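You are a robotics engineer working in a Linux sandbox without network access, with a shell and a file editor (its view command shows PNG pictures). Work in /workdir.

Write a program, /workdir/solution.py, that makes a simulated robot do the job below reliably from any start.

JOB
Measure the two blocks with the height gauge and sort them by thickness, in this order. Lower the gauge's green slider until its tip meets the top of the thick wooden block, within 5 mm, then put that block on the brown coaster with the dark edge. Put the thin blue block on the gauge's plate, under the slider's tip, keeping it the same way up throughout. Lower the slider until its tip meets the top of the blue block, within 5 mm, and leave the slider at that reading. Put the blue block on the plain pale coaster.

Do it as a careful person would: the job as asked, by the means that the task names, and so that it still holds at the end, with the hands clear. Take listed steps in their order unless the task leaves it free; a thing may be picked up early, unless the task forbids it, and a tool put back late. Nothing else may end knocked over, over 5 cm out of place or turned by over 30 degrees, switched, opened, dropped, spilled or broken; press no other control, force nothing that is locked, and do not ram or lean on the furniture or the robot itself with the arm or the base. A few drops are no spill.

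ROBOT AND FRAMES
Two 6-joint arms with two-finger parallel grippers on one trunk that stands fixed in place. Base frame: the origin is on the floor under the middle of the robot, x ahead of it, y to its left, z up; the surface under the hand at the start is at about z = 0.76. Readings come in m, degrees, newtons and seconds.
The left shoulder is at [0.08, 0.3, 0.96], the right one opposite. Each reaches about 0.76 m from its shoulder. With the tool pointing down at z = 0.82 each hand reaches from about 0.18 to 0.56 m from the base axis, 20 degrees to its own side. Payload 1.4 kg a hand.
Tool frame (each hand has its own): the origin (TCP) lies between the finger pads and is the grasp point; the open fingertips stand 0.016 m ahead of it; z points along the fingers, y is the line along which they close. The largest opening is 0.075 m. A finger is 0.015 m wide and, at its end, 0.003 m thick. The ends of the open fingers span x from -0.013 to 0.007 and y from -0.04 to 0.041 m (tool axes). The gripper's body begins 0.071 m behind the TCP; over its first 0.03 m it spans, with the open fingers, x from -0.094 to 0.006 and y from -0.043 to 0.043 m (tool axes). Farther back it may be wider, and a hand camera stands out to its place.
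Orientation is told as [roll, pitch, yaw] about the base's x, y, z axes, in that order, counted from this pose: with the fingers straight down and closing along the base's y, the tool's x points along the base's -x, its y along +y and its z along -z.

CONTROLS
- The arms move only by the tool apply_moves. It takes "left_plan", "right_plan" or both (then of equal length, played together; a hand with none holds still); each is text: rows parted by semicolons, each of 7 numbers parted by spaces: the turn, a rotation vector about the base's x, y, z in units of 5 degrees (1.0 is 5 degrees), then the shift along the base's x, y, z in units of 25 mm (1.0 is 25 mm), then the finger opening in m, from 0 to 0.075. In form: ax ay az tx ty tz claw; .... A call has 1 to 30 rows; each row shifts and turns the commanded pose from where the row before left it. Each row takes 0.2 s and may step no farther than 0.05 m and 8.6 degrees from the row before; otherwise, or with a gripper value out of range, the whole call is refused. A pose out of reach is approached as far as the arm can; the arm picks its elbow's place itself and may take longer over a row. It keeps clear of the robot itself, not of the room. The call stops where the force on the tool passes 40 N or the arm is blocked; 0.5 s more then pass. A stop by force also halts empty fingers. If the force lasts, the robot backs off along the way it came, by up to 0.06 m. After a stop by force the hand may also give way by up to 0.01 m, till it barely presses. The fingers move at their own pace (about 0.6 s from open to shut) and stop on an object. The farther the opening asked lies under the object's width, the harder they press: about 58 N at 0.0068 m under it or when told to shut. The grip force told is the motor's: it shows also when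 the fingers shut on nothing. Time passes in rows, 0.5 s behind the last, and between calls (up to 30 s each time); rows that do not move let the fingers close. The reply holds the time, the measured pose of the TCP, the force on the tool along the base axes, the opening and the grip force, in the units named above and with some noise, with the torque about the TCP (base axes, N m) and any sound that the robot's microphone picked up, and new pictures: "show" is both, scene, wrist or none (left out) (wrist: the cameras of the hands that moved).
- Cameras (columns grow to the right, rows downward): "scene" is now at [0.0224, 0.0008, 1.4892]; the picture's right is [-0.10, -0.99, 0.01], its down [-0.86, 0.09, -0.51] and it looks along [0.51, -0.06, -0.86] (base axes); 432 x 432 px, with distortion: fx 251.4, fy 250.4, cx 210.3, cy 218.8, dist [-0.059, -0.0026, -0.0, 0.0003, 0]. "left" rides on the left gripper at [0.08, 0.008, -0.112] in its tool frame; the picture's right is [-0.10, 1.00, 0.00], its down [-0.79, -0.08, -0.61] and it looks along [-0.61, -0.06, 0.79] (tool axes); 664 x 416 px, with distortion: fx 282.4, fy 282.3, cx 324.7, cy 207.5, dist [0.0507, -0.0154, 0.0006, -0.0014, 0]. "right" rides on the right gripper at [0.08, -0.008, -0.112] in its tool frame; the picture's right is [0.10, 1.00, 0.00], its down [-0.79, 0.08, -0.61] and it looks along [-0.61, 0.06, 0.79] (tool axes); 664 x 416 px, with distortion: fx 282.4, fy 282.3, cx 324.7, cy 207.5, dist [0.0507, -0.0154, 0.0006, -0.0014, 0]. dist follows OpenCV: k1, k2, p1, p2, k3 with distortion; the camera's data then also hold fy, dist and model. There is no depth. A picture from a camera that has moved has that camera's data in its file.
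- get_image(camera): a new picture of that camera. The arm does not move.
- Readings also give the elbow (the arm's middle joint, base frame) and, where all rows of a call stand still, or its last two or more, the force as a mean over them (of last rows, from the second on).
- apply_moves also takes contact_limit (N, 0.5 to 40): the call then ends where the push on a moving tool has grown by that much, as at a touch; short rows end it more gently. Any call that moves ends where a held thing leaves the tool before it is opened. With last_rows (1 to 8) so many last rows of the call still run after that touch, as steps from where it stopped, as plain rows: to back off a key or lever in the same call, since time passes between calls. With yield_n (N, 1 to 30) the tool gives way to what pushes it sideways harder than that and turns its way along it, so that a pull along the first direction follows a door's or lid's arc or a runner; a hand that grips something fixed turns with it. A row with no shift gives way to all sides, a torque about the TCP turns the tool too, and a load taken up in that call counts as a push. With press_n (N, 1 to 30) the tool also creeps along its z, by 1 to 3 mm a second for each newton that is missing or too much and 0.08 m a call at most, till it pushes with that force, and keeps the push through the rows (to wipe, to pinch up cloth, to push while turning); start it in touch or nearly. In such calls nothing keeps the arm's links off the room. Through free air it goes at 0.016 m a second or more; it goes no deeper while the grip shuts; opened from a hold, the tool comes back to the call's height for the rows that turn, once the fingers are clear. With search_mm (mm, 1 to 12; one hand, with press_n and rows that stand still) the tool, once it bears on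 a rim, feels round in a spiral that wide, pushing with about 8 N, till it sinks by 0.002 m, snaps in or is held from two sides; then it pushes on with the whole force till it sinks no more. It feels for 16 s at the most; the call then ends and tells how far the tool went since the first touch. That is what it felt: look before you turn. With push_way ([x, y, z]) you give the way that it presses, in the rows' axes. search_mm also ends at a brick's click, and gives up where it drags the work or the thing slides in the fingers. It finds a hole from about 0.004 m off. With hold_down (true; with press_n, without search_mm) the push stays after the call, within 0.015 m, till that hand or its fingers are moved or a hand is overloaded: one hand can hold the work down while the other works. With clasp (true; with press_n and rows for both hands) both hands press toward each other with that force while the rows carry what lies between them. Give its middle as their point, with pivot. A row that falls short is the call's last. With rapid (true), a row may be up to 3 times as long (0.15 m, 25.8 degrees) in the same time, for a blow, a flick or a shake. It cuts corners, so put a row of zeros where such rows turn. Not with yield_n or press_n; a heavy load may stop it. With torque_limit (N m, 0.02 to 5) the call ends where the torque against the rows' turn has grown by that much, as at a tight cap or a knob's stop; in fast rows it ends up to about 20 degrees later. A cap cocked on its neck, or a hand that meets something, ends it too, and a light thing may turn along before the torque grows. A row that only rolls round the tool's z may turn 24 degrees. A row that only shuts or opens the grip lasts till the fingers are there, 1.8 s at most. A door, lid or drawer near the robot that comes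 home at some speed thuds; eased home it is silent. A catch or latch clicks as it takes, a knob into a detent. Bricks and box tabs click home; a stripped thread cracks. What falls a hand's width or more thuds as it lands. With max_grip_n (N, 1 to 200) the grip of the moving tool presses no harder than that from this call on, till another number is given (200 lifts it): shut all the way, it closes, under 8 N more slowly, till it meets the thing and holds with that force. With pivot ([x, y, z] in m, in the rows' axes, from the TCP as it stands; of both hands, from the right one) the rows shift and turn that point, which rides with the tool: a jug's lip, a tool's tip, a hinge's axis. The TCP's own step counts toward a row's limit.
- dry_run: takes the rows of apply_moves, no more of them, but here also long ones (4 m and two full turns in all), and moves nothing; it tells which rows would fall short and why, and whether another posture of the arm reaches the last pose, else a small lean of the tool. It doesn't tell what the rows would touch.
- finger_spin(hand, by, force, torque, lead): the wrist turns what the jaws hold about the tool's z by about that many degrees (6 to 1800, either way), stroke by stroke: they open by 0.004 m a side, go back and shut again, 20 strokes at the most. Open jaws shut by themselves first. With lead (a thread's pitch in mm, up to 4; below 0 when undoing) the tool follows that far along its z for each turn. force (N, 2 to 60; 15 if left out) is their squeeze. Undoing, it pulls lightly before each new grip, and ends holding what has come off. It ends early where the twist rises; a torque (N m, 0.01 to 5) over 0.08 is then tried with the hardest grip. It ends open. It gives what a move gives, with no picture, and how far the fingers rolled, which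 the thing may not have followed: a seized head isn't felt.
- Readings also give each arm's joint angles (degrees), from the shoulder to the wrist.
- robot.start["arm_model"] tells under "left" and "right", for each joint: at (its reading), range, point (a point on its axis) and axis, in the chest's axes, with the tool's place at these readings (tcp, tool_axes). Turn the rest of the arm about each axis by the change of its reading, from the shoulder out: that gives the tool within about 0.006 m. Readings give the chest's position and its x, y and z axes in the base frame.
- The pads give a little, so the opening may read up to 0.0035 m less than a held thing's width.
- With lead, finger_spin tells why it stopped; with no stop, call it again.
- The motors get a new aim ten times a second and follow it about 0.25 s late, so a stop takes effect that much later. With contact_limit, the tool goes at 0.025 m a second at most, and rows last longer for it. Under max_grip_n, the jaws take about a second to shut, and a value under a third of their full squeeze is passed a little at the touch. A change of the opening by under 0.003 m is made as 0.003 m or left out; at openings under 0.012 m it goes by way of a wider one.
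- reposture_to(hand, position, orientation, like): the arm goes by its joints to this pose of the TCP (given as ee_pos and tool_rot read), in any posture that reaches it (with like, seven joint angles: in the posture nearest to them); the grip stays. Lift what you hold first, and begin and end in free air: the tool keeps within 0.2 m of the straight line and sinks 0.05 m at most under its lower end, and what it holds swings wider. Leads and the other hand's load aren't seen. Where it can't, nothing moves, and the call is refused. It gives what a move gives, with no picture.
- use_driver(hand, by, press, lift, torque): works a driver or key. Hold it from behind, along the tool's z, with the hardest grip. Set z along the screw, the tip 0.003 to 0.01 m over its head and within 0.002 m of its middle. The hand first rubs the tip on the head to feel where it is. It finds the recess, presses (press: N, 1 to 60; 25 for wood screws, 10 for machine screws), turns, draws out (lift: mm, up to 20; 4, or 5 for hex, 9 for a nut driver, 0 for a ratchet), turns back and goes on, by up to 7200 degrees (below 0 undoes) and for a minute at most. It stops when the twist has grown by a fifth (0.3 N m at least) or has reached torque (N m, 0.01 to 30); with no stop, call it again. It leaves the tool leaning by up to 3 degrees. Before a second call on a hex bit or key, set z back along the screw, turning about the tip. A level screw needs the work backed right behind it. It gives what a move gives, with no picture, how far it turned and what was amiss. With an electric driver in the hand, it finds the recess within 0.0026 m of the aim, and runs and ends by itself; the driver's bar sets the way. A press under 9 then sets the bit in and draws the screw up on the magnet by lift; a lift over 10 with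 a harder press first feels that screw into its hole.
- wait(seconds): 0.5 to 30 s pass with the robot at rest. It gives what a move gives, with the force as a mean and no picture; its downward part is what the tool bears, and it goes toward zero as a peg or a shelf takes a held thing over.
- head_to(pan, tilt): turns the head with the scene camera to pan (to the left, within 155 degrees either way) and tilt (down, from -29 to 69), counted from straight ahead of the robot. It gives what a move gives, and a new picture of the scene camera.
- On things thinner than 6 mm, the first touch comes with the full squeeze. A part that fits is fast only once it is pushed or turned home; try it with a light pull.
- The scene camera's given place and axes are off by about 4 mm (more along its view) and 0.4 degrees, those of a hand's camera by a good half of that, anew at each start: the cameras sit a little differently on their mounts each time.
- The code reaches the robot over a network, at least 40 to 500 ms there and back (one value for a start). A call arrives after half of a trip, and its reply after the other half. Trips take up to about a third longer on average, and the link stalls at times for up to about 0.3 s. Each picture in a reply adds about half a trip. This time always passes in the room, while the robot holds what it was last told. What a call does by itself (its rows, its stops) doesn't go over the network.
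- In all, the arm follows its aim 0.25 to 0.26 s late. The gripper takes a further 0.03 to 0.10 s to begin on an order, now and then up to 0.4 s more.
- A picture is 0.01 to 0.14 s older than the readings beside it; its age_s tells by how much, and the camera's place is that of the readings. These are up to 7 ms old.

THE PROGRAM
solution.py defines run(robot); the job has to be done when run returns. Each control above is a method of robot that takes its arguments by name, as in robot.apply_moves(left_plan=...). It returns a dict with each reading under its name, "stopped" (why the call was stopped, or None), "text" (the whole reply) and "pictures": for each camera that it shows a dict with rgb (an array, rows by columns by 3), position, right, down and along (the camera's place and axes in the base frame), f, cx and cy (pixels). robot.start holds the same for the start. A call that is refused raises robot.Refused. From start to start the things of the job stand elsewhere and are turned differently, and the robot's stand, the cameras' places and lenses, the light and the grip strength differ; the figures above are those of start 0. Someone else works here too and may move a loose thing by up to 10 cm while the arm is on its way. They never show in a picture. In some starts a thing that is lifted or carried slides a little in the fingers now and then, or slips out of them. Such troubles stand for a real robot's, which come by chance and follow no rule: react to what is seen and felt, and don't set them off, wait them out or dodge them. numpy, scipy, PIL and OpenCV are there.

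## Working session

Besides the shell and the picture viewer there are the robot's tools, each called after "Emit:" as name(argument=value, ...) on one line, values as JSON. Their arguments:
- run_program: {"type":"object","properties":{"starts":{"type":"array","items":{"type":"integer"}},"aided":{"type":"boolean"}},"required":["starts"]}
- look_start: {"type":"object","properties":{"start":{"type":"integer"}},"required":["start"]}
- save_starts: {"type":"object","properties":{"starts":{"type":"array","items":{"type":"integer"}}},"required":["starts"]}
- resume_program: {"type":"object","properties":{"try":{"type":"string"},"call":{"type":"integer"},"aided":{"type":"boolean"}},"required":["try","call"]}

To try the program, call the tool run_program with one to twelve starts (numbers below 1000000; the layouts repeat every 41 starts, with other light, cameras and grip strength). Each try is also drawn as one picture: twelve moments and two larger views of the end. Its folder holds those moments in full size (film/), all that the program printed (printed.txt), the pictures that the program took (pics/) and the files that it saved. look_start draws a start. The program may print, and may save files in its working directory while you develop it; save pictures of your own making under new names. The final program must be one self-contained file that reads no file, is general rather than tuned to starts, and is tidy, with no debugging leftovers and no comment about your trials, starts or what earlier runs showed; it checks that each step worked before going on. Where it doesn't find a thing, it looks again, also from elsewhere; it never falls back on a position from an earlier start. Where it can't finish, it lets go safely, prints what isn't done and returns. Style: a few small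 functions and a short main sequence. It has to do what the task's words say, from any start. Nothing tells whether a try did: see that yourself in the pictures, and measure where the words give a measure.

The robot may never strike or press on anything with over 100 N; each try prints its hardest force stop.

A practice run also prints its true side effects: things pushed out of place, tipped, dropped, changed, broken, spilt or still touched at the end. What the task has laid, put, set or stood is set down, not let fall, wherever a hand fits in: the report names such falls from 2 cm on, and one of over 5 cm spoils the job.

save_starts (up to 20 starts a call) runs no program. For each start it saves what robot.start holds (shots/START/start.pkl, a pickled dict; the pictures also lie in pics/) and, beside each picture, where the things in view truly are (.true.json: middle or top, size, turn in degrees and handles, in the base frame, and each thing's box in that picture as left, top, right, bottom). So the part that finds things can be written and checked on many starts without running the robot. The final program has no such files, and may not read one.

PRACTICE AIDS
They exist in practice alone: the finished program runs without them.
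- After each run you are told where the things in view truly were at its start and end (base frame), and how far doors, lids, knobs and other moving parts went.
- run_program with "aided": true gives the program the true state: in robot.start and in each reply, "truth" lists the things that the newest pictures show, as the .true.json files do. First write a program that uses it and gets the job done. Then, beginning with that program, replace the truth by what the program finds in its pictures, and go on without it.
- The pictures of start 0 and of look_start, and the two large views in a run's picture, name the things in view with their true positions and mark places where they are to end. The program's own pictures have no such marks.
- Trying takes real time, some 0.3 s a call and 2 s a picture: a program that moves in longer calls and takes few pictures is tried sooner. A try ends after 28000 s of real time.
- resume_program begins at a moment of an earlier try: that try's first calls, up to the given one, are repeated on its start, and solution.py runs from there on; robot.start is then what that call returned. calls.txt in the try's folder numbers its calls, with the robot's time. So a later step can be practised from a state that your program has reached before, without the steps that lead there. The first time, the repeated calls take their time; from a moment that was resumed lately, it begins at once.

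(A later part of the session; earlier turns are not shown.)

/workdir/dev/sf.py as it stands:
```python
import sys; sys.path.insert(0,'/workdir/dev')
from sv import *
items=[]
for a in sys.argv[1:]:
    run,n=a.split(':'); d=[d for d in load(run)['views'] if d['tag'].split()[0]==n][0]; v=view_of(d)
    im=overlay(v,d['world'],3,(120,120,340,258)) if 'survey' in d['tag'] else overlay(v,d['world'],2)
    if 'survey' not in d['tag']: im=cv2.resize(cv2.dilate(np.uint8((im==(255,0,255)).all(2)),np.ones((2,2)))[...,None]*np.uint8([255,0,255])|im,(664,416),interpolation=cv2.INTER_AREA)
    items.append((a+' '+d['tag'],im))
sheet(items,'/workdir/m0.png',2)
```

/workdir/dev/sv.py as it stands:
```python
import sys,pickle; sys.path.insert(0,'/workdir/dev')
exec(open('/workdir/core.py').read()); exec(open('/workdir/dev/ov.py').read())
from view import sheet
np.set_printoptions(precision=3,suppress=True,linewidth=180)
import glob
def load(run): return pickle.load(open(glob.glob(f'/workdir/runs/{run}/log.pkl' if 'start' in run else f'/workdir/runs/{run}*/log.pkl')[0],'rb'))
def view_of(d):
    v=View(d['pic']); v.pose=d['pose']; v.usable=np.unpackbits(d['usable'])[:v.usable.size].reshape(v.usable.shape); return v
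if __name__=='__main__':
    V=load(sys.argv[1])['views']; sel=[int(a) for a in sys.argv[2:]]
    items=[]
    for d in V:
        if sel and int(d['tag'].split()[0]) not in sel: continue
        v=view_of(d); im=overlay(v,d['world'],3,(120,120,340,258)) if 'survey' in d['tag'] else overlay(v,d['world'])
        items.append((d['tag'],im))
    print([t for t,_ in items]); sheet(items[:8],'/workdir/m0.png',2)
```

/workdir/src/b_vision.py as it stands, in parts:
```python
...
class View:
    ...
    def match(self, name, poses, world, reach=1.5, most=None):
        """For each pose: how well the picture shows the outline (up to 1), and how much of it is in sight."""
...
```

Emit:
run_program(starts=[0,3,4,9,14,22], aided=true)

```text
start 0: the program ran to its end; ended at 422 s after 186 calls; force stops 0; side effects: none; picture: runs/010_start0/film.png
truly, at the start (base frame, m): gauge slider middle [0.544, 0.014, 0.926], slid to 0.0015 (shut 0.0, open 0.109); wood block middle [0.488, 0.078, 0.842], turned -135.0 degrees; coaster middle [0.436, -0.112, 0.765], turned 8.0 degrees; printed mounting block middle [0.349, 0.001, 0.768], turned 127.0 degrees; gauge plate top [0.491, 0.074, 0.795], turned -135.0 degrees; birch coaster blank middle [0.199, -0.168, 0.764], turned 124.0 degrees; dubbing pick middle [0.293, -0.406, 0.764], turned -140.0 degrees; whip finisher middle [0.403, -0.308, 0.764], turned -131.0 degrees; fly reel middle [0.246, -0.501, 0.783], turned -135.0 degrees; resin head fly middle [0.419, -0.392, 0.775], turned -135.0 degrees; cork pad middle [0.431, -0.403, 0.766], turned -135.0 degrees; resin head fly middle [0.438, -0.412, 0.775], turned -135.0 degrees; gauge clear button middle [0.402, 0.093, 0.778], slid to -0.0 (shut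 0.0, open 0.003); bead head hook middle [0.493, -0.189, 0.762], turned 135.0 degrees; line winder cradle middle [0.389, -0.559, 0.794], turned to 0.0 degrees (shut 0.0, open 360.0); ultraviolet torch switch middle [0.539, -0.302, 0.792], turned to -18.0 degrees (shut -18.0, open 18.0)
truly, at the end (base frame, m): gauge slider middle [0.544, 0.014, 0.833], slid to 0.0938 (shut 0.0, open 0.109); wood block middle [0.439, -0.111, 0.817], turned -167.0 degrees; coaster middle [0.436, -0.111, 0.765], turned 8.0 degrees; printed mounting block middle [0.208, -0.171, 0.776], turned 44.0 degrees; gauge plate top [0.491, 0.074, 0.795], turned -135.0 degrees; birch coaster blank middle [0.199, -0.168, 0.764], turned 124.0 degrees; line winder crank middle [0.282, -0.65, 0.854], turned to 0.0 degrees (shut 0.0, open 360.0); fly reel middle [0.246, -0.501, 0.783], turned -135.0 degrees; line winder zero button middle [0.237, -0.633, 0.792], slid to -0.0 (shut 0.0, open 0.003); fly reel middle [0.154, -0.593, 0.783], turned -135.0 degrees; line winder supply spool middle [0.396, -0.636, 0.854], turned to 0.0 degrees (shut 0.0, open 360.0); dubbing pick middle [0.293, -0.406, 0.764], turned -140.0 degrees; line winder cradle middle [0.389, -0.559, 0.794], turned to 0.0 degrees (shut 0.0, open 360.0); line wax tin middle [0.035, -0.53, 0.77], turned -135.0 degrees; resin head fly middle [0.419, -0.392, 0.775], turned -135.0 degrees; resin head fly middle [0.438, -0.412, 0.775], turned -135.0 degrees
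truly, parts that move: gauge slider slides from 0 (shut) to 109 (open) mm: 1.5 at the start, 1.5 to 94.2 on the way, 93.8 at the end; gauge clear button slides from 0 (shut) to 3 (open) mm: -0 at the start, -0 to -0 on the way, -0 at the end; line winder cradle turns from 0 (shut) to 360 (open) degrees: 0 at the start, 0 to 0 on the way, 0 at the end; ultraviolet torch switch turns from -18 (shut) to 18 (open) degrees: -18 at the start, -18 to -18 on the way, -18 at the end; line winder crank turns from 0 (shut) to 360 (open) degrees: 0 at the start, 0 to 0 on the way, 0 at the end; line winder supply spool turns from 0 (shut) to 360 (open) degrees: 0 at the start, 0 to 0 on the way, 0 at the end; rotary vise crank turns from 0 (shut) to 360 (open) degrees: 0 at the start, 0 to 0 on the way, 0 at the end; rotary vise cam lever turns from 0 (shut) to 70 (open) degrees: 70 at the start, 70 to 70 on the way, 70 at the end
trying again: no room to set blue down
done
calls 186 sim time 421.7 cpu 65

start 3: the program ran to its end; ended at 492 s after 270 calls; force stops 0; side effects: none; picture: runs/010_start3/film.png
truly, at the start (base frame, m): gauge slider middle [0.65, -0.021, 0.926], slid to 0.0015 (shut 0.0, open 0.109); wood block middle [0.594, 0.042, 0.842], turned -135.0 degrees; coaster middle [0.523, -0.128, 0.765], turned -59.0 degrees; printed mounting block middle [0.427, -0.035, 0.768], turned -142.0 degrees; gauge plate top [0.598, 0.039, 0.795], turned -135.0 degrees; birch coaster blank middle [0.339, -0.165, 0.764], turned -71.0 degrees; whip finisher middle [0.509, -0.343, 0.764], turned -131.0 degrees; dubbing pick middle [0.399, -0.442, 0.764], turned -140.0 degrees; resin head fly middle [0.525, -0.428, 0.775], turned -135.0 degrees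; cork pad middle [0.537, -0.438, 0.766], turned -135.0 degrees; resin head fly middle [0.544, -0.448, 0.775], turned -135.0 degrees; bead head hook middle [0.599, -0.224, 0.762], turned 135.0 degrees; fly reel middle [0.352, -0.536, 0.783], turned -135.0 degrees; ultraviolet torch switch middle [0.645, -0.337, 0.792], turned to -18.0 degrees (shut -18.0, open 18.0); ultraviolet torch middle [0.647, -0.336, 0.773], turned -60.0 degrees; blue block hole neck middle [0.427, -0.035, 0.771], slid to -0.0 (shut 0.0, open 0.005)
truly, at the end (base frame, m): gauge slider middle [0.651, -0.021, 0.834], slid to 0.0935 (shut 0.0, open 0.109); wood block middle [0.524, -0.13, 0.817], turned -151.0 degrees; coaster middle [0.523, -0.128, 0.765], turned -59.0 degrees; printed mounting block middle [0.336, -0.153, 0.776], turned -166.0 degrees; gauge plate top [0.598, 0.038, 0.795], turned -135.0 degrees; birch coaster blank middle [0.339, -0.165, 0.764], turned -70.0 degrees; line wax tin middle [0.141, -0.566, 0.77], turned -135.0 degrees; wax applicator middle [0.071, -0.481, 0.78], turned -135.0 degrees; fly reel middle [0.26, -0.628, 0.783], turned -135.0 degrees; fly reel middle [0.352, -0.536, 0.783], turned -135.0 degrees; line winder crank middle [0.388, -0.685, 0.854], turned to 0.0 degrees (shut 0.0, open 360.0); line winder zero button middle [0.343, -0.668, 0.792], slid to -0.0 (shut 0.0, open 0.003); dubbing pick middle [0.399, -0.442, 0.764], turned -140.0 degrees; line winder supply spool middle [0.502, -0.672, 0.854], turned to 0.0 degrees (shut 0.0, open 360.0); line winder cradle middle [0.495, -0.594, 0.794], turned to 0.0 degrees (shut 0.0, open 360.0); resin head fly middle [0.525, -0.428, 0.775], turned -135.0 degrees
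truly, parts that move: gauge slider slides from 0 (shut) to 109 (open) mm: 1.5 at the start, 1.3 to 94.2 on the way, 93.5 at the end; ultraviolet torch switch turns from -18 (shut) to 18 (open) degrees: -18 at the start, -18 to -18 on the way, -18 at the end; blue block hole neck slides from 0 (shut) to 5 (open) mm: -0 at the start, -0 to -0 on the way, 0 at the end; line winder cradle turns from 0 (shut) to 360 (open) degrees: 0 at the start, 0 to 0 on the way, 0 at the end; line winder crank turns from 0 (shut) to 360 (open) degrees: 0 at the start, 0 to 0 on the way, 0 at the end; line winder supply spool turns from 0 (shut) to 360 (open) degrees: 0 at the start, 0 to 0 on the way, 0 at the end; gauge clear button slides from 0 (shut) to 3 (open) mm: -0 at the start, -0 to -0 on the way, -0 at the end; rotary vise crank turns from 0 (shut) to 360 (open) degrees: 0 at the start, 0 to 0 on the way, 0 at the end
trying again: no room to set blue down
trying again: no room to set blue down
done
calls 270 sim time 491.4 cpu 80

start 4: the program ran to its end; ended at 584 s after 264 calls; force stops 0; side effects: none; picture: runs/010_start4/film.png
truly, at the start (base frame, m): gauge slider middle [0.544, -0.056, 0.926], slid to 0.0015 (shut 0.0, open 0.109); wood block middle [0.488, 0.007, 0.842], turned -135.0 degrees; coaster middle [0.438, -0.17, 0.765], turned 114.0 degrees; printed mounting block middle [0.332, -0.096, 0.768], turned 179.0 degrees; gauge plate top [0.491, 0.004, 0.795], turned -135.0 degrees; birch coaster blank middle [0.25, -0.296, 0.764], turned -143.0 degrees; whip finisher middle [0.403, -0.378, 0.764], turned -131.0 degrees; bead head hook middle [0.493, -0.259, 0.762], turned 135.0 degrees; ultraviolet torch switch middle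 [0.539, -0.372, 0.792], turned to -18.0 degrees (shut -18.0, open 18.0); ultraviolet torch middle [0.541, -0.371, 0.773], turned -60.0 degrees; resin head fly middle [0.419, -0.463, 0.775], turned -135.0 degrees; bead head hook middle [0.535, -0.217, 0.762], turned 135.0 degrees; cork pad middle [0.431, -0.474, 0.766], turned -135.0 degrees; resin head fly middle [0.438, -0.483, 0.775], turned -135.0 degrees; dubbing pick middle [0.293, -0.477, 0.764], turned -140.0 degrees; blue block hole neck middle [0.332, -0.096, 0.771], slid to -0.0 (shut 0.0, open 0.005)
truly, at the end (base frame, m): gauge slider middle [0.544, -0.056, 0.833], slid to 0.0945 (shut 0.0, open 0.109); wood block middle [0.444, -0.171, 0.817], turned -136.0 degrees; coaster middle [0.438, -0.17, 0.765], turned 114.0 degrees; printed mounting block middle [0.251, -0.284, 0.776], turned 179.0 degrees; gauge plate top [0.492, 0.004, 0.795], turned -135.0 degrees; birch coaster blank middle [0.25, -0.296, 0.764], turned -143.0 degrees; fly reel middle [0.246, -0.571, 0.783], turned -135.0 degrees; dubbing pick middle [0.293, -0.477, 0.764], turned -140.0 degrees; line winder crank middle [0.282, -0.72, 0.854], turned to 0.0 degrees (shut 0.0, open 360.0); fly reel middle [0.154, -0.663, 0.783], turned -135.0 degrees; line winder zero button middle [0.237, -0.704, 0.792], slid to -0.0 (shut 0.0, open 0.003); line winder cradle middle [0.389, -0.629, 0.794], turned to 0.0 degrees (shut 0.0, open 360.0); line wax tin middle [0.035, -0.601, 0.77], turned -135.0 degrees; resin head fly middle [0.419, -0.463, 0.775], turned -135.0 degrees; line winder supply spool middle [0.396, -0.707, 0.854], turned to 0.0 degrees (shut 0.0, open 360.0); resin head fly middle [0.438, -0.483, 0.775], turned -135.0 degrees
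truly, parts that move: gauge slider slides from 0 (shut) to 109 (open) mm: 1.5 at the start, 1.5 to 94.5 on the way, 94.5 at the end; ultraviolet torch switch turns from -18 (shut) to 18 (open) degrees: -18 at the start, -18 to -18 on the way, -18 at the end; blue block hole neck slides from 0 (shut) to 5 (open) mm: -0 at the start, -0 to -0 on the way, 0 at the end; line winder crank turns from 0 (shut) to 360 (open) degrees: 0 at the start, 0 to 0 on the way, 0 at the end; line winder supply spool turns from 0 (shut) to 360 (open) degrees: 0 at the start, 0 to 0 on the way, 0 at the end; line winder cradle turns from 0 (shut) to 360 (open) degrees: 0 at the start, 0 to 0 on the way, 0 at the end; gauge clear button slides from 0 (shut) to 3 (open) mm: -0 at the start, -0 to -0 on the way, -0 at the end; rotary vise crank turns from 0 (shut) to 360 (open) degrees: 0 at the start, 0 to 0 on the way, 0 at the end
trying again: no room to set blue down
trying again: pale is no longer where it was
trying again: no room to set blue down
done
calls 264 sim time 583.8 cpu 83

start 9: the program ran to its end; ended at 708 s after 361 calls; force stops 0; side effects: coaster4 was pushed out of place; picture: runs/010_start9/film.png
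truly, at the start (base frame, m): gauge slider middle [0.721, -0.021, 0.926], slid to 0.0015 (shut 0.0, open 0.109); wood block middle [0.665, 0.042, 0.842], turned -135.0 degrees; coaster middle [0.59, -0.107, 0.765], turned -23.0 degrees; printed mounting block middle [0.467, -0.146, 0.768], turned 27.0 degrees; gauge plate top [0.668, 0.039, 0.795], turned -135.0 degrees; birch coaster blank middle [0.338, -0.223, 0.764], turned 37.0 degrees; dubbing pick middle [0.469, -0.442, 0.764], turned -140.0 degrees; blue block hole neck middle [0.467, -0.146, 0.771], slid to -0.0 (shut 0.0, open 0.005); whip finisher middle [0.58, -0.343, 0.764], turned -131.0 degrees; fly reel middle [0.423, -0.536, 0.783], turned -135.0 degrees; cork pad middle [0.608, -0.438, 0.766], turned -135.0 degrees; bead head hook middle [0.67, -0.224, 0.762], turned 135.0 degrees; gauge clear button middle [0.579, 0.058, 0.778], slid to -0.0 (shut 0.0, open 0.003); ultraviolet torch middle [0.718, -0.336, 0.773], turned -60.0 degrees; line wax tin middle [0.212, -0.566, 0.77], turned -135.0 degrees; line winder cradle middle [0.566, -0.594, 0.794], turned to 0.0 degrees (shut 0.0, open 360.0)
truly, at the end (base frame, m): gauge slider middle [0.722, -0.022, 0.834], slid to 0.0932 (shut 0.0, open 0.109); wood block middle [0.638, -0.156, 0.817], turned -165.0 degrees; coaster middle [0.638, -0.156, 0.765], turned -34.0 degrees; printed mounting block middle [0.337, -0.221, 0.776], turned -30.0 degrees; gauge plate top [0.669, 0.038, 0.795], turned -135.0 degrees; birch coaster blank middle [0.338, -0.223, 0.764], turned 36.0 degrees; wax applicator middle [0.141, -0.481, 0.78], turned -135.0 degrees; line wax tin middle [0.212, -0.566, 0.77], turned -135.0 degrees; fly reel middle [0.331, -0.628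, 0.783], turned -135.0 degrees; fly reel middle [0.423, -0.536, 0.783], turned -135.0 degrees; line winder zero button middle [0.414, -0.668, 0.792], slid to -0.0 (shut 0.0, open 0.003); line winder crank middle [0.459, -0.685, 0.854], turned to 0.0 degrees (shut 0.0, open 360.0); dubbing pick middle [0.469, -0.442, 0.764], turned -140.0 degrees; line winder supply spool middle [0.573, -0.672, 0.854], turned to 0.0 degrees (shut 0.0, open 360.0); line winder cradle middle [0.566, -0.594, 0.794], turned to 0.0 degrees (shut 0.0, open 360.0)
truly, parts that move: gauge slider slides from 0 (shut) to 109 (open) mm: 1.5 at the start, 1.5 to 94.1 on the way, 93.2 at the end; blue block hole neck slides from 0 (shut) to 5 (open) mm: -0 at the start, -0 to -0 on the way, 0 at the end; gauge clear button slides from 0 (shut) to 3 (open) mm: -0 at the start, -0 to -0 on the way, -0 at the end; line winder cradle turns from 0 (shut) to 360 (open) degrees: 0 at the start, 0 to 0 on the way, 0 at the end; line winder crank turns from 0 (shut) to 360 (open) degrees: 0 at the start, 0 to 0 on the way, 0 at the end; line winder supply spool turns from 0 (shut) to 360 (open) degrees: 0 at the start, 0 to 0 on the way, 0 at the end; rotary vise crank turns from 0 (shut) to 360 (open) degrees: 0 at the start, 0 to 0 on the way, 0 at the end; rotary vise cam lever turns from 0 (shut) to 70 (open) degrees: 70 at the start, 70 to 70 on the way, 70 at the end
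MOVED wood by 30 mm at call 54
trying again: the right hand is held up
trying again: brown is no longer where it was
trying again: brown is no longer where it was
MOVED brown by 62 mm at call 158
trying again: brown is no longer where it was
trying again: no room to set blue down
trying again: no room to set blue down
trying again: the left hand cannot reach there
MOVED blue by 25 mm at call 333
done
calls 361 sim time 707.6 cpu 115

start 14: the program ran to its end; ended at 226 s after 99 calls; force stops 0; side effects: none; picture: runs/010_start14/film.png
truly, at the start (base frame, m): gauge slider middle [0.624, 0.195, 0.926], slid to 0.0015 (shut 0.0, open 0.109); wood block middle [0.54, 0.2, 0.842], turned -90.0 degrees; coaster middle [0.651, -0.083, 0.765], turned 81.0 degrees; printed mounting block middle [0.494, 0.009, 0.768], turned -168.0 degrees; gauge plate top [0.545, 0.2, 0.795], turned -90.0 degrees; birch coaster blank middle [0.504, -0.194, 0.764], turned -41.0 degrees; gauge clear button middle [0.468, 0.15, 0.778], slid to -0.0 (shut 0.0, open 0.003); height gauge middle [0.58, 0.2, 0.89], turned -90.0 degrees; wax applicator middle [0.54, -0.54, 0.78], turned -90.0 degrees; blue block hole neck middle [0.494, 0.009, 0.771], slid to -0.0 (shut 0.0, open 0.005); dubbing pick middle [0.744, -0.28, 0.764], turned -95.0 degrees; line wax tin middle [0.65, -0.55, 0.77], turned -90.0 degrees; bobbin holder middle [0.765, 0.311, 0.767], turned -80.0 degrees; bead head hook middle [0.732, 0.135, 0.762], turned -180.0 degrees; fly reel middle [0.778, -0.38, 0.783], turned -90.0 degrees; whip finisher middle [0.752, -0.133, 0.764], turned -86.0 degrees
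truly, at the end (base frame, m): gauge slider middle [0.63, 0.201, 0.915], slid to 0.0123 (shut 0.0, open 0.109); wood block middle [0.498, 0.184, 0.842], turned -152.0 degrees; coaster middle [0.651, -0.083, 0.765], turned 81.0 degrees; printed mounting block middle [0.494, 0.009, 0.768], turned -168.0 degrees; gauge plate top [0.551, 0.208, 0.795], turned -92.0 degrees; birch coaster blank middle [0.504, -0.194, 0.764], turned -41.0 degrees; wax applicator middle [0.54, -0.54, 0.78], turned -90.0 degrees
truly, parts that move: gauge slider slides from 0 (shut) to 109 (open) mm: 1.5 at the start, 1.5 to 15 on the way, 12.3 at the end; gauge clear button slides from 0 (shut) to 3 (open) mm: -0 at the start, -0 to -0 on the way, -0 at the end; blue block hole neck slides from 0 (shut) to 5 (open) mm: -0 at the start, -0 to -0 on the way, -0 at the end; rotary vise crank turns from 0 (shut) to 360 (open) degrees: 0 at the start, 0 to 0 on the way, 0 at the end; rotary vise cam lever turns from 0 (shut) to 70 (open) degrees: 70 at the start, 70 to 70 on the way, 70 at the end; ultraviolet torch switch turns from -18 (shut) to 18 (open) degrees: -18 at the start, -18 to -18 on the way, -18 at the end
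trying again: brown is no longer where it was
trying again: no way found to move the wood block
trying again: no way found to move the wood block
trying again: no way found to move the wood block
trying again: no way found to move the wood block
trying again: no way found to move the wood block
trying again: no way found to move the wood block
trying again: no way found to move the wood block
not done: put the wooden block on the brown coaster; measure the blue block; put the blue block on the pale coaster; see that the wooden block is still on the brown coaster
calls 99 sim time 225.3 cpu 48

start 22: the program ran to its end; ended at 316 s after 159 calls; force stops 0; side effects: none; picture: runs/010_start22/film.png
truly, at the start (base frame, m): gauge slider middle [0.615, 0.014, 0.926], slid to 0.0015 (shut 0.0, open 0.109); wood block middle [0.559, 0.078, 0.842], turned -135.0 degrees; coaster middle [0.42, -0.229, 0.765], turned 11.0 degrees; printed mounting block middle [0.425, -0.04, 0.768], turned 130.0 degrees; birch coaster blank middle [0.316, -0.111, 0.764], turned 176.0 degrees; dubbing pick middle [0.363, -0.406, 0.764], turned -140.0 degrees; fly reel middle [0.317, -0.501, 0.783], turned -135.0 degrees; whip finisher middle [0.474, -0.308, 0.764], turned -131.0 degrees; resin head fly middle [0.489, -0.393, 0.775], turned -135.0 degrees; cork pad middle [0.502, -0.403, 0.766], turned -135.0 degrees; resin head fly middle [0.509, -0.412, 0.775], turned -135.0 degrees; fly reel middle [0.225, -0.593, 0.783], turned -135.0 degrees; gauge clear button middle [0.473, 0.093, 0.778], slid to -0.0 (shut 0.0, open 0.003); line winder cradle middle [0.459, -0.559, 0.794], turned to 0.0 degrees (shut 0.0, open 360.0); bead head hook middle [0.564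, -0.189, 0.762], turned 135.0 degrees; line winder crank middle [0.352, -0.65, 0.854], turned to 0.0 degrees (shut 0.0, open 360.0)
truly, at the end (base frame, m): gauge slider middle [0.616, 0.015, 0.834], slid to 0.0929 (shut 0.0, open 0.109); wood block middle [0.423, -0.23, 0.817], turned -150.0 degrees; coaster middle [0.421, -0.229, 0.765], turned 11.0 degrees; printed mounting block middle [0.317, -0.111, 0.776], turned 105.0 degrees; gauge plate top [0.563, 0.074, 0.795], turned -135.0 degrees; birch coaster blank middle [0.316, -0.111, 0.764], turned 176.0 degrees; fly reel middle [0.225, -0.593, 0.783], turned -135.0 degrees; line wax tin middle [0.106, -0.53, 0.77], turned -135.0 degrees; fly reel middle [0.317, -0.501, 0.783], turned -135.0 degrees; line winder crank middle [0.352, -0.65, 0.854], turned to 0.0 degrees (shut 0.0, open 360.0); wax applicator middle [0.034, -0.445, 0.782], turned -137.0 degrees; line winder zero button middle [0.307, -0.633, 0.792], slid to -0.0 (shut 0.0, open 0.003); dubbing pick middle [0.363, -0.406, 0.764], turned -140.0 degrees; line winder supply spool middle [0.467, -0.636, 0.854], turned to 0.0 degrees (shut 0.0, open 360.0); line winder cradle middle [0.459, -0.559, 0.794], turned to 0.0 degrees (shut 0.0, open 360.0); resin head fly middle [0.489, -0.393, 0.775], turned -135.0 degrees
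truly, parts that move: gauge slider slides from 0 (shut) to 109 (open) mm: 1.5 at the start, 1.5 to 94.2 on the way, 92.9 at the end; gauge clear button slides from 0 (shut) to 3 (open) mm: -0 at the start, -0 to -0 on the way, -0 at the end; line winder cradle turns from 0 (shut) to 360 (open) degrees: 0 at the start, 0 to 0 on the way, 0 at the end; line winder crank turns from 0 (shut) to 360 (open) degrees: 0 at the start, 0 to 0 on the way, 0 at the end; ultraviolet torch switch turns from -18 (shut) to 18 (open) degrees: -18 at the start, -18 to -18 on the way, -18 at the end; line winder supply spool turns from 0 (shut) to 360 (open) degrees: 0 at the start, 0 to 0 on the way, 0 at the end; rotary vise cam lever turns from 0 (shut) to 70 (open) degrees: 70 at the start, 70 to 70 on the way, 70 at the end; rotary vise crank turns from 0 (shut) to 360 (open) degrees: 0 at the start, 0 to 0 on the way, 0 at the end
done
calls 159 sim time 316.2 cpu 54
```

```bash
cd /workdir && cat > dev/det.sh <<'E'
#!/bin/bash
# det.sh RUN_startS a b : detail lines between calls a and b
awk -v a=$2 -v b=$3 '{ if (match($0,/\[[0-9]+\]/)) n=substr($0,RSTART+1,RLENGTH-2)+0; if (n>=a && n<=b) print }' /workdir/runs/$1/detail.txt | sed -E 's/TRUTH ([a-z]+) \(.*\) -> /T \1 /; s/^ +//' | cut -c1-${4:-210}
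E
chmod +x dev/det.sh; dev/det.sh 010_start9 25 175
```

```text
[25] t=60 survey ga(673 48 760 -45) wo(665 49 795 45) bl(474 -140 760 -58) br(593 -99 760 -44) pa(343 -216 760 -44) rd 95.9 | ga 0.70/0.81 sl 0.66/0.90 wo 0.72/0.98 bl 0.69/1.00 br 0.60/1.00 pa 0.85/1.00
plan carry wood right tilt 70 [-30.  -0.  59.] None 0.9449315382568987
[27] travel right to [584.5 -32.  884.8] off [-2.5 -3.8 -0.3] [-0.4  0.6 -0.5]
[28] look right ('wood',) -> True corr [ 1.6  0.2 -1. ] [-0.3  0.2  0.1] | ga 0.46/0.45 sl 0.50/0.43 wo 0.90/1.00 bl 0.00/0.00 br 0.00/0.00 pa 0.00/0.00
ga(673 48 760 -45) wo(668 52 795 47) bl(474 -140 760 -58) br(593 -99 760 -44) pa(343 -216 760 -44) rd 95.7 
[31] go off [-0.4  0.8 -0.6] [-0.1  0.2  0.1]
[32] go off [-1.5 -1.8 -1.2] [-0.3  0.1  0.5]
[33] go off [ 0.5 -0.6 -0.1] [-0.  -0.1 -0.2]
[34] took wood right width 44.7 off [ 1.  -0.1  0.3] [ 0.1 -0.1 -0.3]
TRUTH reading 97.3
T wood (0.642, 0.069, 0.795, -137.0, 2)
T wood (0.635, 0.075, 0.795, -135.0, 1)
[36] go off [ 3.5 -0.4  0.8] [ 0.3 -0.6 -0.3]
T wood (0.62, 0.078, 0.795, -134.0, 3)
T wood (0.626, 0.08, 0.812, -135.0, 1)
[40] go off [-0.8  0.3 -3.2] [-0.2  0.7  0.1]
[41] look right () -> True corr [-0.2  4.6 -4.1] [ 0.   0.3 -0.1] | ga 0.46/0.33 sl 0.41/0.44 wo 0.78/0.73 bl 0.00/0.00 br 0.00/0.00 pa 0.00/0.00
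ga(673 48 760 -45) wo(627 87 805 47) bl(474 -140 760 -58) br(593 -99 760 -44) pa(343 -216 760 -44) rd 96.9 grip change [-6.8  0.2  1.3] [ -0.1 -10.9   0.1]
T wood (0.63, 0.081, 0.839, -135.0, 0)
[42] go off [2.3 2.3 1.3] [ 0.5 -0.8  0.2]
[42] lifted width 44.7
T wood (0.586, -0.109, 0.821, -136.0, 13)
[43] travel right to [ 568.7 -124.9  855.6] off [ 0.8  3.1 23.5] [ 1.9 -0.4 -1. ]
T wood (0.585, -0.111, 0.801, -135.0, 12)
[44] go off [0.4 0.9 2.8] [ 0.6 -0.2  0.2]
[45] look right ('brown',) -> True corr [ 0.4 -0.5  3.6] [ 0.4 -0.   0.1] | ga 0.40/0.61 sl 0.07/0.10 wo 0.81/0.73 bl 0.00/0.00 br 0.00/0.00 pa 0.00/0.00
ga(673 48 760 -45) wo(595 -96 802 46) bl(474 -140 760 -58) br(593 -99 760 -44) pa(343 -216 760 -44) rd 97.7 grip change [-0.7 -0.3  0.2] [-0.   0.2  0.1]
T wood (0.585, -0.113, 0.796, -135.0, 11)
[47] go off [ 0.6 -0.7  0.5] [-0.3 -0.4  0.2]
T wood (0.584, -0.114, 0.79, -135.0, 10)
T wood (0.584, -0.114, 0.782, -135.0, 10)
[53] pressed True at [ 570.7 -126.1  841.9]
MOVED wood by 30 mm at call 54
T wood (0.613, -0.108, 0.77, -143.0, 0)
T brown (0.594, -0.103, 0.76, -24.0, 0)
[55] delivered ga(673 48 760 -45) wo(593 -99 770 46) bl(474 -140 760 -58) br(593 -99 760 -44) pa(343 -216 760 -44) rd 97.7
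[56] travel right to [ 200. -500. 1020.] off [ 0.2 -0.5  4.5] [-1.  -0.1  1.5]
[57] t=120 survey ga(673 48 760 -45) wo(615 -99 770 37) bl(474 -140 760 -57) br(596 -94 760 -44) pa(343 -216 760 -44) rd 97.7 | ga 0.68/0.78 sl 0.70/0.90 wo 0.69/1.00 bl 0.70/1.00 br 0.67/0.62 pa 0.86/1.00
plan carry wood right tilt 45 [-5. -0. 59.] None 0.2403909570135498
[59] travel right to [ 560.2 -140.6  892.6] off [-2.6 -2.7  3.6] [-0.3  0.4 -1. ]
[60] look right ('wood',) -> True corr [-1.1 -3.5  3.1] [-0.4 -0.4 -0.8] | ga 0.60/0.55 sl 0.68/0.73 wo 0.69/0.90 bl 0.00/0.00 br 0.43/0.48 pa 0.00/0.00
ga(673 48 760 -45) wo(614 -103 770 37) bl(474 -140 760 -57) br(597 -95 760 -44) pa(343 -216 760 -44) rd 96.9 
[61] go off [-0.9 -0.6 -1.5] [-0.1  0.2 -0.3]
[67] go off [-1.  -0.4 -3.3] [-0.2  0.2 -0.2]
[69] go TROUBLE the right hand is held up
[69] take TROUBLE the right hand is held up
trying again: the right hand is held up
[70] travel right to [ 200. -500. 1020.] off [ 0.   2.7 -8.8] [ 0.8 -0.   0.2]
[71] t=151 survey ga(673 48 760 -45) wo(615 -99 770 37) bl(474 -140 760 -58) br(596 -93 760 -44) pa(343 -216 760 -44) rd 96.9 | ga 0.68/0.78 sl 0.70/0.90 wo 0.70/1.00 bl 0.70/1.00 br 0.67/0.62 pa 0.86/1.00
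plan carry wood right tilt 45 [-5.  0. 59.] None 0.24079343788531002
[73] travel right to [ 560.2 -140.6  892.6] off [-3.9 -2.1  4.6] [-0.2  0.  -0.5]
[74] look right ('wood',) -> True corr [-0.7  0.5  0.2] [ 0.  -0.2 -0.1] | ga 0.61/0.55 sl 0.68/0.81 wo 0.69/0.90 bl 0.00/0.00 br 0.42/0.47 pa 0.00/0.00
ga(673 48 760 -45) wo(613 -102 770 37) bl(474 -140 760 -58) br(597 -94 760 -44) pa(343 -216 760 -44) rd 97.4 
[75] go off [ 0.3 -1.6  0.4] [-0.  -0.  -0.5]
[76] go off [-0.1  1.4  1.7] [-0.   0.2  0.9]
[78] go off [0.9 0.3 0.1] [ 0.  -0.2 -0.1]
[79] took wood right width 44.7 off [ 0.4  0.5 -0.1] [-0.1 -0.  -0.2]
T wood (0.607, -0.111, 0.769, -143.0, 2)
T wood (0.603, -0.112, 0.776, -143.0, 3)
T wood (0.61, -0.11, 0.789, -143.0, 1)
[82] go off [-1.7 -0.6 -3.2] [-0.3  0.9 -0.1]
[83] look right () -> True corr [ 1.  -0.9 -3.2] [0.1 0.2 0.1] | ga 0.47/0.30 sl 0.14/0.07 wo 0.55/0.57 bl 0.00/0.00 br 0.39/0.37 pa 0.00/0.00
ga(673 48 760 -45) wo(613 -103 790 37) bl(474 -140 760 -58) br(596 -95 760 -44) pa(343 -216 760 -44) rd 99.9 grip change [-1.9 -0.4 -1.6] [0.3 0.4 0.1]
[83] go off [ 0.   0.  -4.4] [0. 0. 0.]
[83] lifted width 44.7
T wood (0.596, -0.099, 0.806, -148.0, 1)
[84] travel right to [590.9 -98.2 852.3] off [ 3.2  2.1 11.1] [ 0.1 -1.5  0.6]
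T wood (0.594, -0.1, 0.801, -149.0, 0)
[86] go off [1.4 0.  4.9] [ 0.1 -0.6 -0.1]
[87] look right ('brown',) -> False corr [-1.4  1.3  1.4] [ 0.  -0.3  0. ] | ga 0.51/0.32 sl 0.03/0.03 wo 0.54/0.55 bl 0.00/0.00 br 0.29/0.32 pa 0.00/0.00
ga(673 48 760 -45) wo(596 -93 801 31) bl(474 -140 760 -58) br(595 -95 760 -44) pa(343 -216 760 -44) rd 99.9 grip change [-1.  -0.1  0.6] [-0.4 -1.5  0.1]
[87] deliver TROUBLE brown is no longer where it was
trying again: brown is no longer where it was
T wood (0.533, -0.047, 0.777, -136.0, 1)
[88] travel right to [534.  -36.  842.9] off [-3.9 -6.2 -7.6] [-0.5  1.4 -1. ]
T wood (0.536, -0.04, 0.784, -135.0, 1)
[89] go off [-0.9  0.5 -1. ] [0.1 0.2 0.1]
[90] look right () -> True corr [ 0.9 -2.6 -0.8] [-0.2  0.1  0.4] | ga 0.49/0.43 sl 0.07/0.03 wo 0.61/0.64 bl 0.00/0.00 br 0.47/0.63 pa 0.00/0.00
ga(673 48 760 -45) wo(540 -32 784 46) bl(474 -140 760 -58) br(595 -94 760 -44) pa(343 -216 760 -44) rd 99.9 grip change [ 0.9  0.  -0.7] [ 0.6  2.4 -0.1]
T wood (0.539, -0.035, 0.79, -135.0, 0)
T wood (0.537, -0.036, 0.786, -135.0, 2)
[92] go off [0.4 1.3 2. ] [-0.1  0.   0.2]
T wood (0.537, -0.037, 0.781, -135.0, 2)
T wood (0.537, -0.036, 0.773, -135.0, 2)
T wood (0.537, -0.036, 0.768, -135.0, 2)
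T wood (0.537, -0.036, 0.763, -135.0, 2)
T wood (0.54, -0.034, 0.76, -135.0, 1)
[102] pressed True at [537.6 -32.8 816.7]
[104] delivered ga(673 48 760 -45) wo(539 -31 760 45) bl(474 -140 760 -58) br(595 -94 760 -44) pa(343 -216 760 -44) rd 99.9
[105] travel right to [ 200. -500. 1020.] off [-2.1 -1.5 -0.4] [0.6 0.3 0.5]
[106] t=213 survey ga(671 46 760 -44) wo(542 -25 760 43) bl(474 -140 760 -58) br(597 -96 760 -44) pa(343 -216 760 -44) rd 99.9 | ga 0.70/0.80 sl 0.68/0.90 wo 0.65/1.00 bl 0.69/1.00 br 0.55/0.73 pa 0.86/1.00
plan carry wood right tilt 45 [-5. -0. 59.] None 0.2840206722913033
[108] travel right to [492.1 -72.3 882.6] off [-3.3 -3.8  3. ] [ 0.2 -0.1 -0.8]
[109] look right ('wood',) -> True corr [-0.4  1.9  2.3] [-0.1 -0.   0.5] | ga 0.47/0.39 sl 0.46/0.34 wo 0.64/0.88 bl 0.00/0.00 br 0.54/0.73 pa 0.00/0.00
ga(671 46 760 -44) wo(540 -29 760 46) bl(474 -140 760 -58) br(597 -95 760 -44) pa(343 -216 760 -44) rd 96.7 
[110] go off [0.1 1.6 0.3] [ 0.1  0.1 -0.2]
[111] go off [ 0.5 -1.1  0.7] [-0.1 -0.1  0.7]
[112] go off [1.  0.6 0.8] [-0.1  0.  -0. ]
[113] took wood right width 44.7 off [1.7 1.4 0.7] [-0.  -0.1 -0.1]
T wood (0.535, -0.037, 0.76, -135.0, 2)
T wood (0.535, -0.038, 0.774, -135.0, 2)
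T wood (0.539, -0.036, 0.779, -135.0, 1)
[116] go off [-1.2 -1.7 -2.9] [-0.3  0.5 -0.3]
[117] look right () -> True corr [ 0.1 -2.5 -3. ] [-0.1  0.   0.3] | ga 0.49/0.43 sl 0.03/0.02 wo 0.62/0.64 bl 0.00/0.00 br 0.47/0.62 pa 0.00/0.00
ga(671 46 760 -44) wo(541 -30 780 46) bl(474 -140 760 -58) br(596 -95 760 -44) pa(343 -216 760 -44) rd 98.4 grip change [-3.7 -0.8 -1.2] [0.3 0.7 0. ]
[117] go off [ 0.   0.  -3.8] [0. 0. 0.]
[117] lifted width 44.7
T wood (0.595, -0.095, 0.807, -150.0, 1)
[118] travel right to [591.3 -99.6 853.5] off [ 1.3  4.7 14.4] [ 0.3 -1.8  0.6]
T wood (0.591, -0.097, 0.793, -150.0, 1)
[119] go off [-0.9  1.3  0.3] [-0.2  0.1  0. ]
[120] look right ('brown',) -> False corr [-1.3  3.3  1.6] [ 0.3 -0.3  0.2] | ga 0.50/0.31 sl 0.30/0.22 wo 0.54/0.62 bl 0.00/0.00 br 0.28/0.33 pa 0.00/0.00
ga(671 46 760 -44) wo(594 -91 794 31) bl(474 -140 760 -58) br(594 -100 760 -43) pa(343 -216 760 -44) rd 100.5 grip change [0.7 0.9 2.6] [-0.5 -0.1  0.2]
[120] deliver TROUBLE brown is no longer where it was
trying again: brown is no longer where it was
T wood (0.538, -0.048, 0.779, -136.0, 1)
[121] travel right to [534.4 -39.  846.1] off [ 0.7 -4.9 -4.1] [-0.   0.9 -0.9]
T wood (0.537, -0.043, 0.78, -135.0, 1)
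[122] go off [-0.8 -0.7 -3.1] [-0.1  0.4 -0. ]
[123] look right () -> True corr [ 2.4 -5.  -4.1] [ 0.  -0.6  0.4] | ga 0.50/0.41 sl 0.11/0.04 wo 0.62/0.62 bl 0.00/0.00 br 0.54/0.64 pa 0.00/0.00
ga(671 46 760 -44) wo(541 -40 779 47) bl(474 -140 760 -58) br(595 -99 760 -43) pa(343 -216 760 -44) rd 99.4 grip change [ 0.7 -0.1 -0.6] [ 0.4  1.5 -0.1]
T wood (0.539, -0.035, 0.792, -134.0, 1)
T wood (0.536, -0.036, 0.789, -135.0, 2)
[127] go off [0.5 0.5 1.9] [ 0.1 -0.1 -0.1]
T wood (0.534, -0.037, 0.781, -135.0, 3)
T wood (0.535, -0.036, 0.776, -135.0, 3)
T wood (0.535, -0.036, 0.772, -135.0, 3)
T wood (0.535, -0.036, 0.767, -135.0, 2)
T wood (0.535, -0.037, 0.76, -135.0, 3)
T wood (0.539, -0.034, 0.76, -135.0, 2)
[136] pressed True at [539.9 -36.1 817.6]
[138] delivered ga(671 46 760 -44) wo(538 -35 760 46) bl(474 -140 760 -58) br(595 -99 760 -43) pa(343 -216 760 -44) rd 99.4
[139] travel right to [ 200. -500. 1020.] off [-1.9 -1.5 -1.9] [ 0.5 -0.2  0.6]
[140] t=274 survey ga(671 46 760 -44) wo(543 -25 760 44) bl(474 -140 760 -58) br(597 -96 760 -43) pa(343 -216 760 -44) rd 99.4 | ga 0.70/0.80 sl 0.69/0.90 wo 0.66/1.00 bl 0.69/1.00 br 0.54/0.73 pa 0.86/1.00
plan carry wood right tilt 45 [-5. -0. 59.] None 0.2935272949223915
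[142] travel right to [493.  -72.8 882.6] off [-3.3 -3.7  4.4] [-0.1  0.1 -0.9]
[143] look right ('wood',) -> True corr [1.1 1.6 0.5] [ 0.1 -0.3 -0.3] | ga 0.51/0.34 sl 0.46/0.34 wo 0.66/0.83 bl 0.00/0.00 br 0.56/0.70 pa 0.00/0.00
ga(671 46 760 -44) wo(532 -39 760 46) bl(474 -140 760 -58) br(597 -97 760 -43) pa(343 -216 760 -44) rd 95.3 
[146] go off [ 0.2  0.1 -2.1] [-0.  -0.2  0.3]
[148] go off [0.6 0.5 1.3] [0.4 0.  0. ]
[149] go off [-0.3 -0.  -0.8] [ 0.2 -0.1 -0.3]
[150] took wood right width 44.7 off [1.4 0.1 0.3] [ 0.1 -0.2 -0.3]
T wood (0.533, -0.036, 0.76, -136.0, 0)
T wood (0.532, -0.036, 0.77, -136.0, 0)
T wood (0.534, -0.035, 0.761, -135.0, 2)
[156] go off [2.4 0.5 6.2] [ 0.3 -0.8  0.1]
[157] look right () -> True corr [-1.7  1.6  1.7] [-0.1  0.4  0.5] | ga 0.54/0.45 sl 0.27/0.11 wo 0.46/0.67 bl 0.00/0.00 br 0.48/0.55 pa 0.00/0.00
ga(671 46 760 -44) wo(538 -30 787 46) bl(474 -140 760 -58) br(597 -97 760 -43) pa(343 -216 760 -44) rd 97.3 grip change [-6.3  0.1  6.5] [-0.9  1.9  0.1]
[157] go off [0. 0. 0.] [0. 0. 0.]
[157] lifted width 44.7
T wood (0.586, -0.096, 0.76, -149.0, 3)
MOVED brown by 62 mm at call 158
T brown (0.635, -0.15, 0.76, -35.0, 0)
[158] travel right to [ 588.2 -103.1  860.8] off [-4.4  3.5 -6.2] [0.4 0.4 0.6]
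T wood (0.587, -0.102, 0.76, -150.0, 4)
T brown (0.637, -0.155, 0.76, -34.0, 0)
[159] go off [-2.9 -1.3 -4.6] [-0.4  1.1 -0.2]
[160] look right ('brown',) -> False corr [-1.7  2.4  1.6] [ 0.1  0.2 -0.2] | ga 0.50/0.31 sl 0.43/0.23 wo 0.42/0.60 bl 0.00/0.00 br 0.02/0.40 pa 0.00/0.00
ga(671 46 760 -44) wo(588 -97 790 31) bl(474 -140 760 -58) br(597 -97 760 -44) pa(343 -216 760 -44) rd 98.4 grip change [-0.8  0.4  1.1] [-0.4 -2.8  0.2]
[160] deliver TROUBLE brown is no longer where it was
trying again: brown is no longer where it was
T wood (0.537, -0.044, 0.76, -135.0, 1)
[161] travel right to [531.  -43.2 851.9] off [ 0.8 -3.2  1.9] [ 0.2 -0.1 -0.5]
[161] go off [ 0.8 -3.2  1.9] [ 0.2 -0.1 -0.5]
[162] look right () -> True corr [-0.5 -2.9  0.3] [-0.1  0.3  0.3] | ga 0.53/0.43 sl 0.38/0.20 wo 0.44/0.64 bl 0.00/0.00 br -0.01/0.58 pa 0.00/0.00
ga(671 46 760 -44) wo(540 -40 789 46) bl(474 -140 760 -58) br(597 -97 760 -44) pa(343 -216 760 -44) rd 98.3 grip change [ 1.3  0.3 -1.2] [ 0.3  3.  -0. ]
T wood (0.544, -0.042, 0.76, -135.0, 2)
[168] go off [3. 1. 4.] [ 0.3 -1.  -0.2]
T wood (0.544, -0.038, 0.76, -135.0, 1)
[175] pressed True at [537.3 -38.3 851.5]
```

```bash
cd /workdir && python dev/sf.py 010_start9:41 010_start9:45 010_start9:87 010_start9:117 010_start9:157 010_start9:160
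```

```text
(no output)
```

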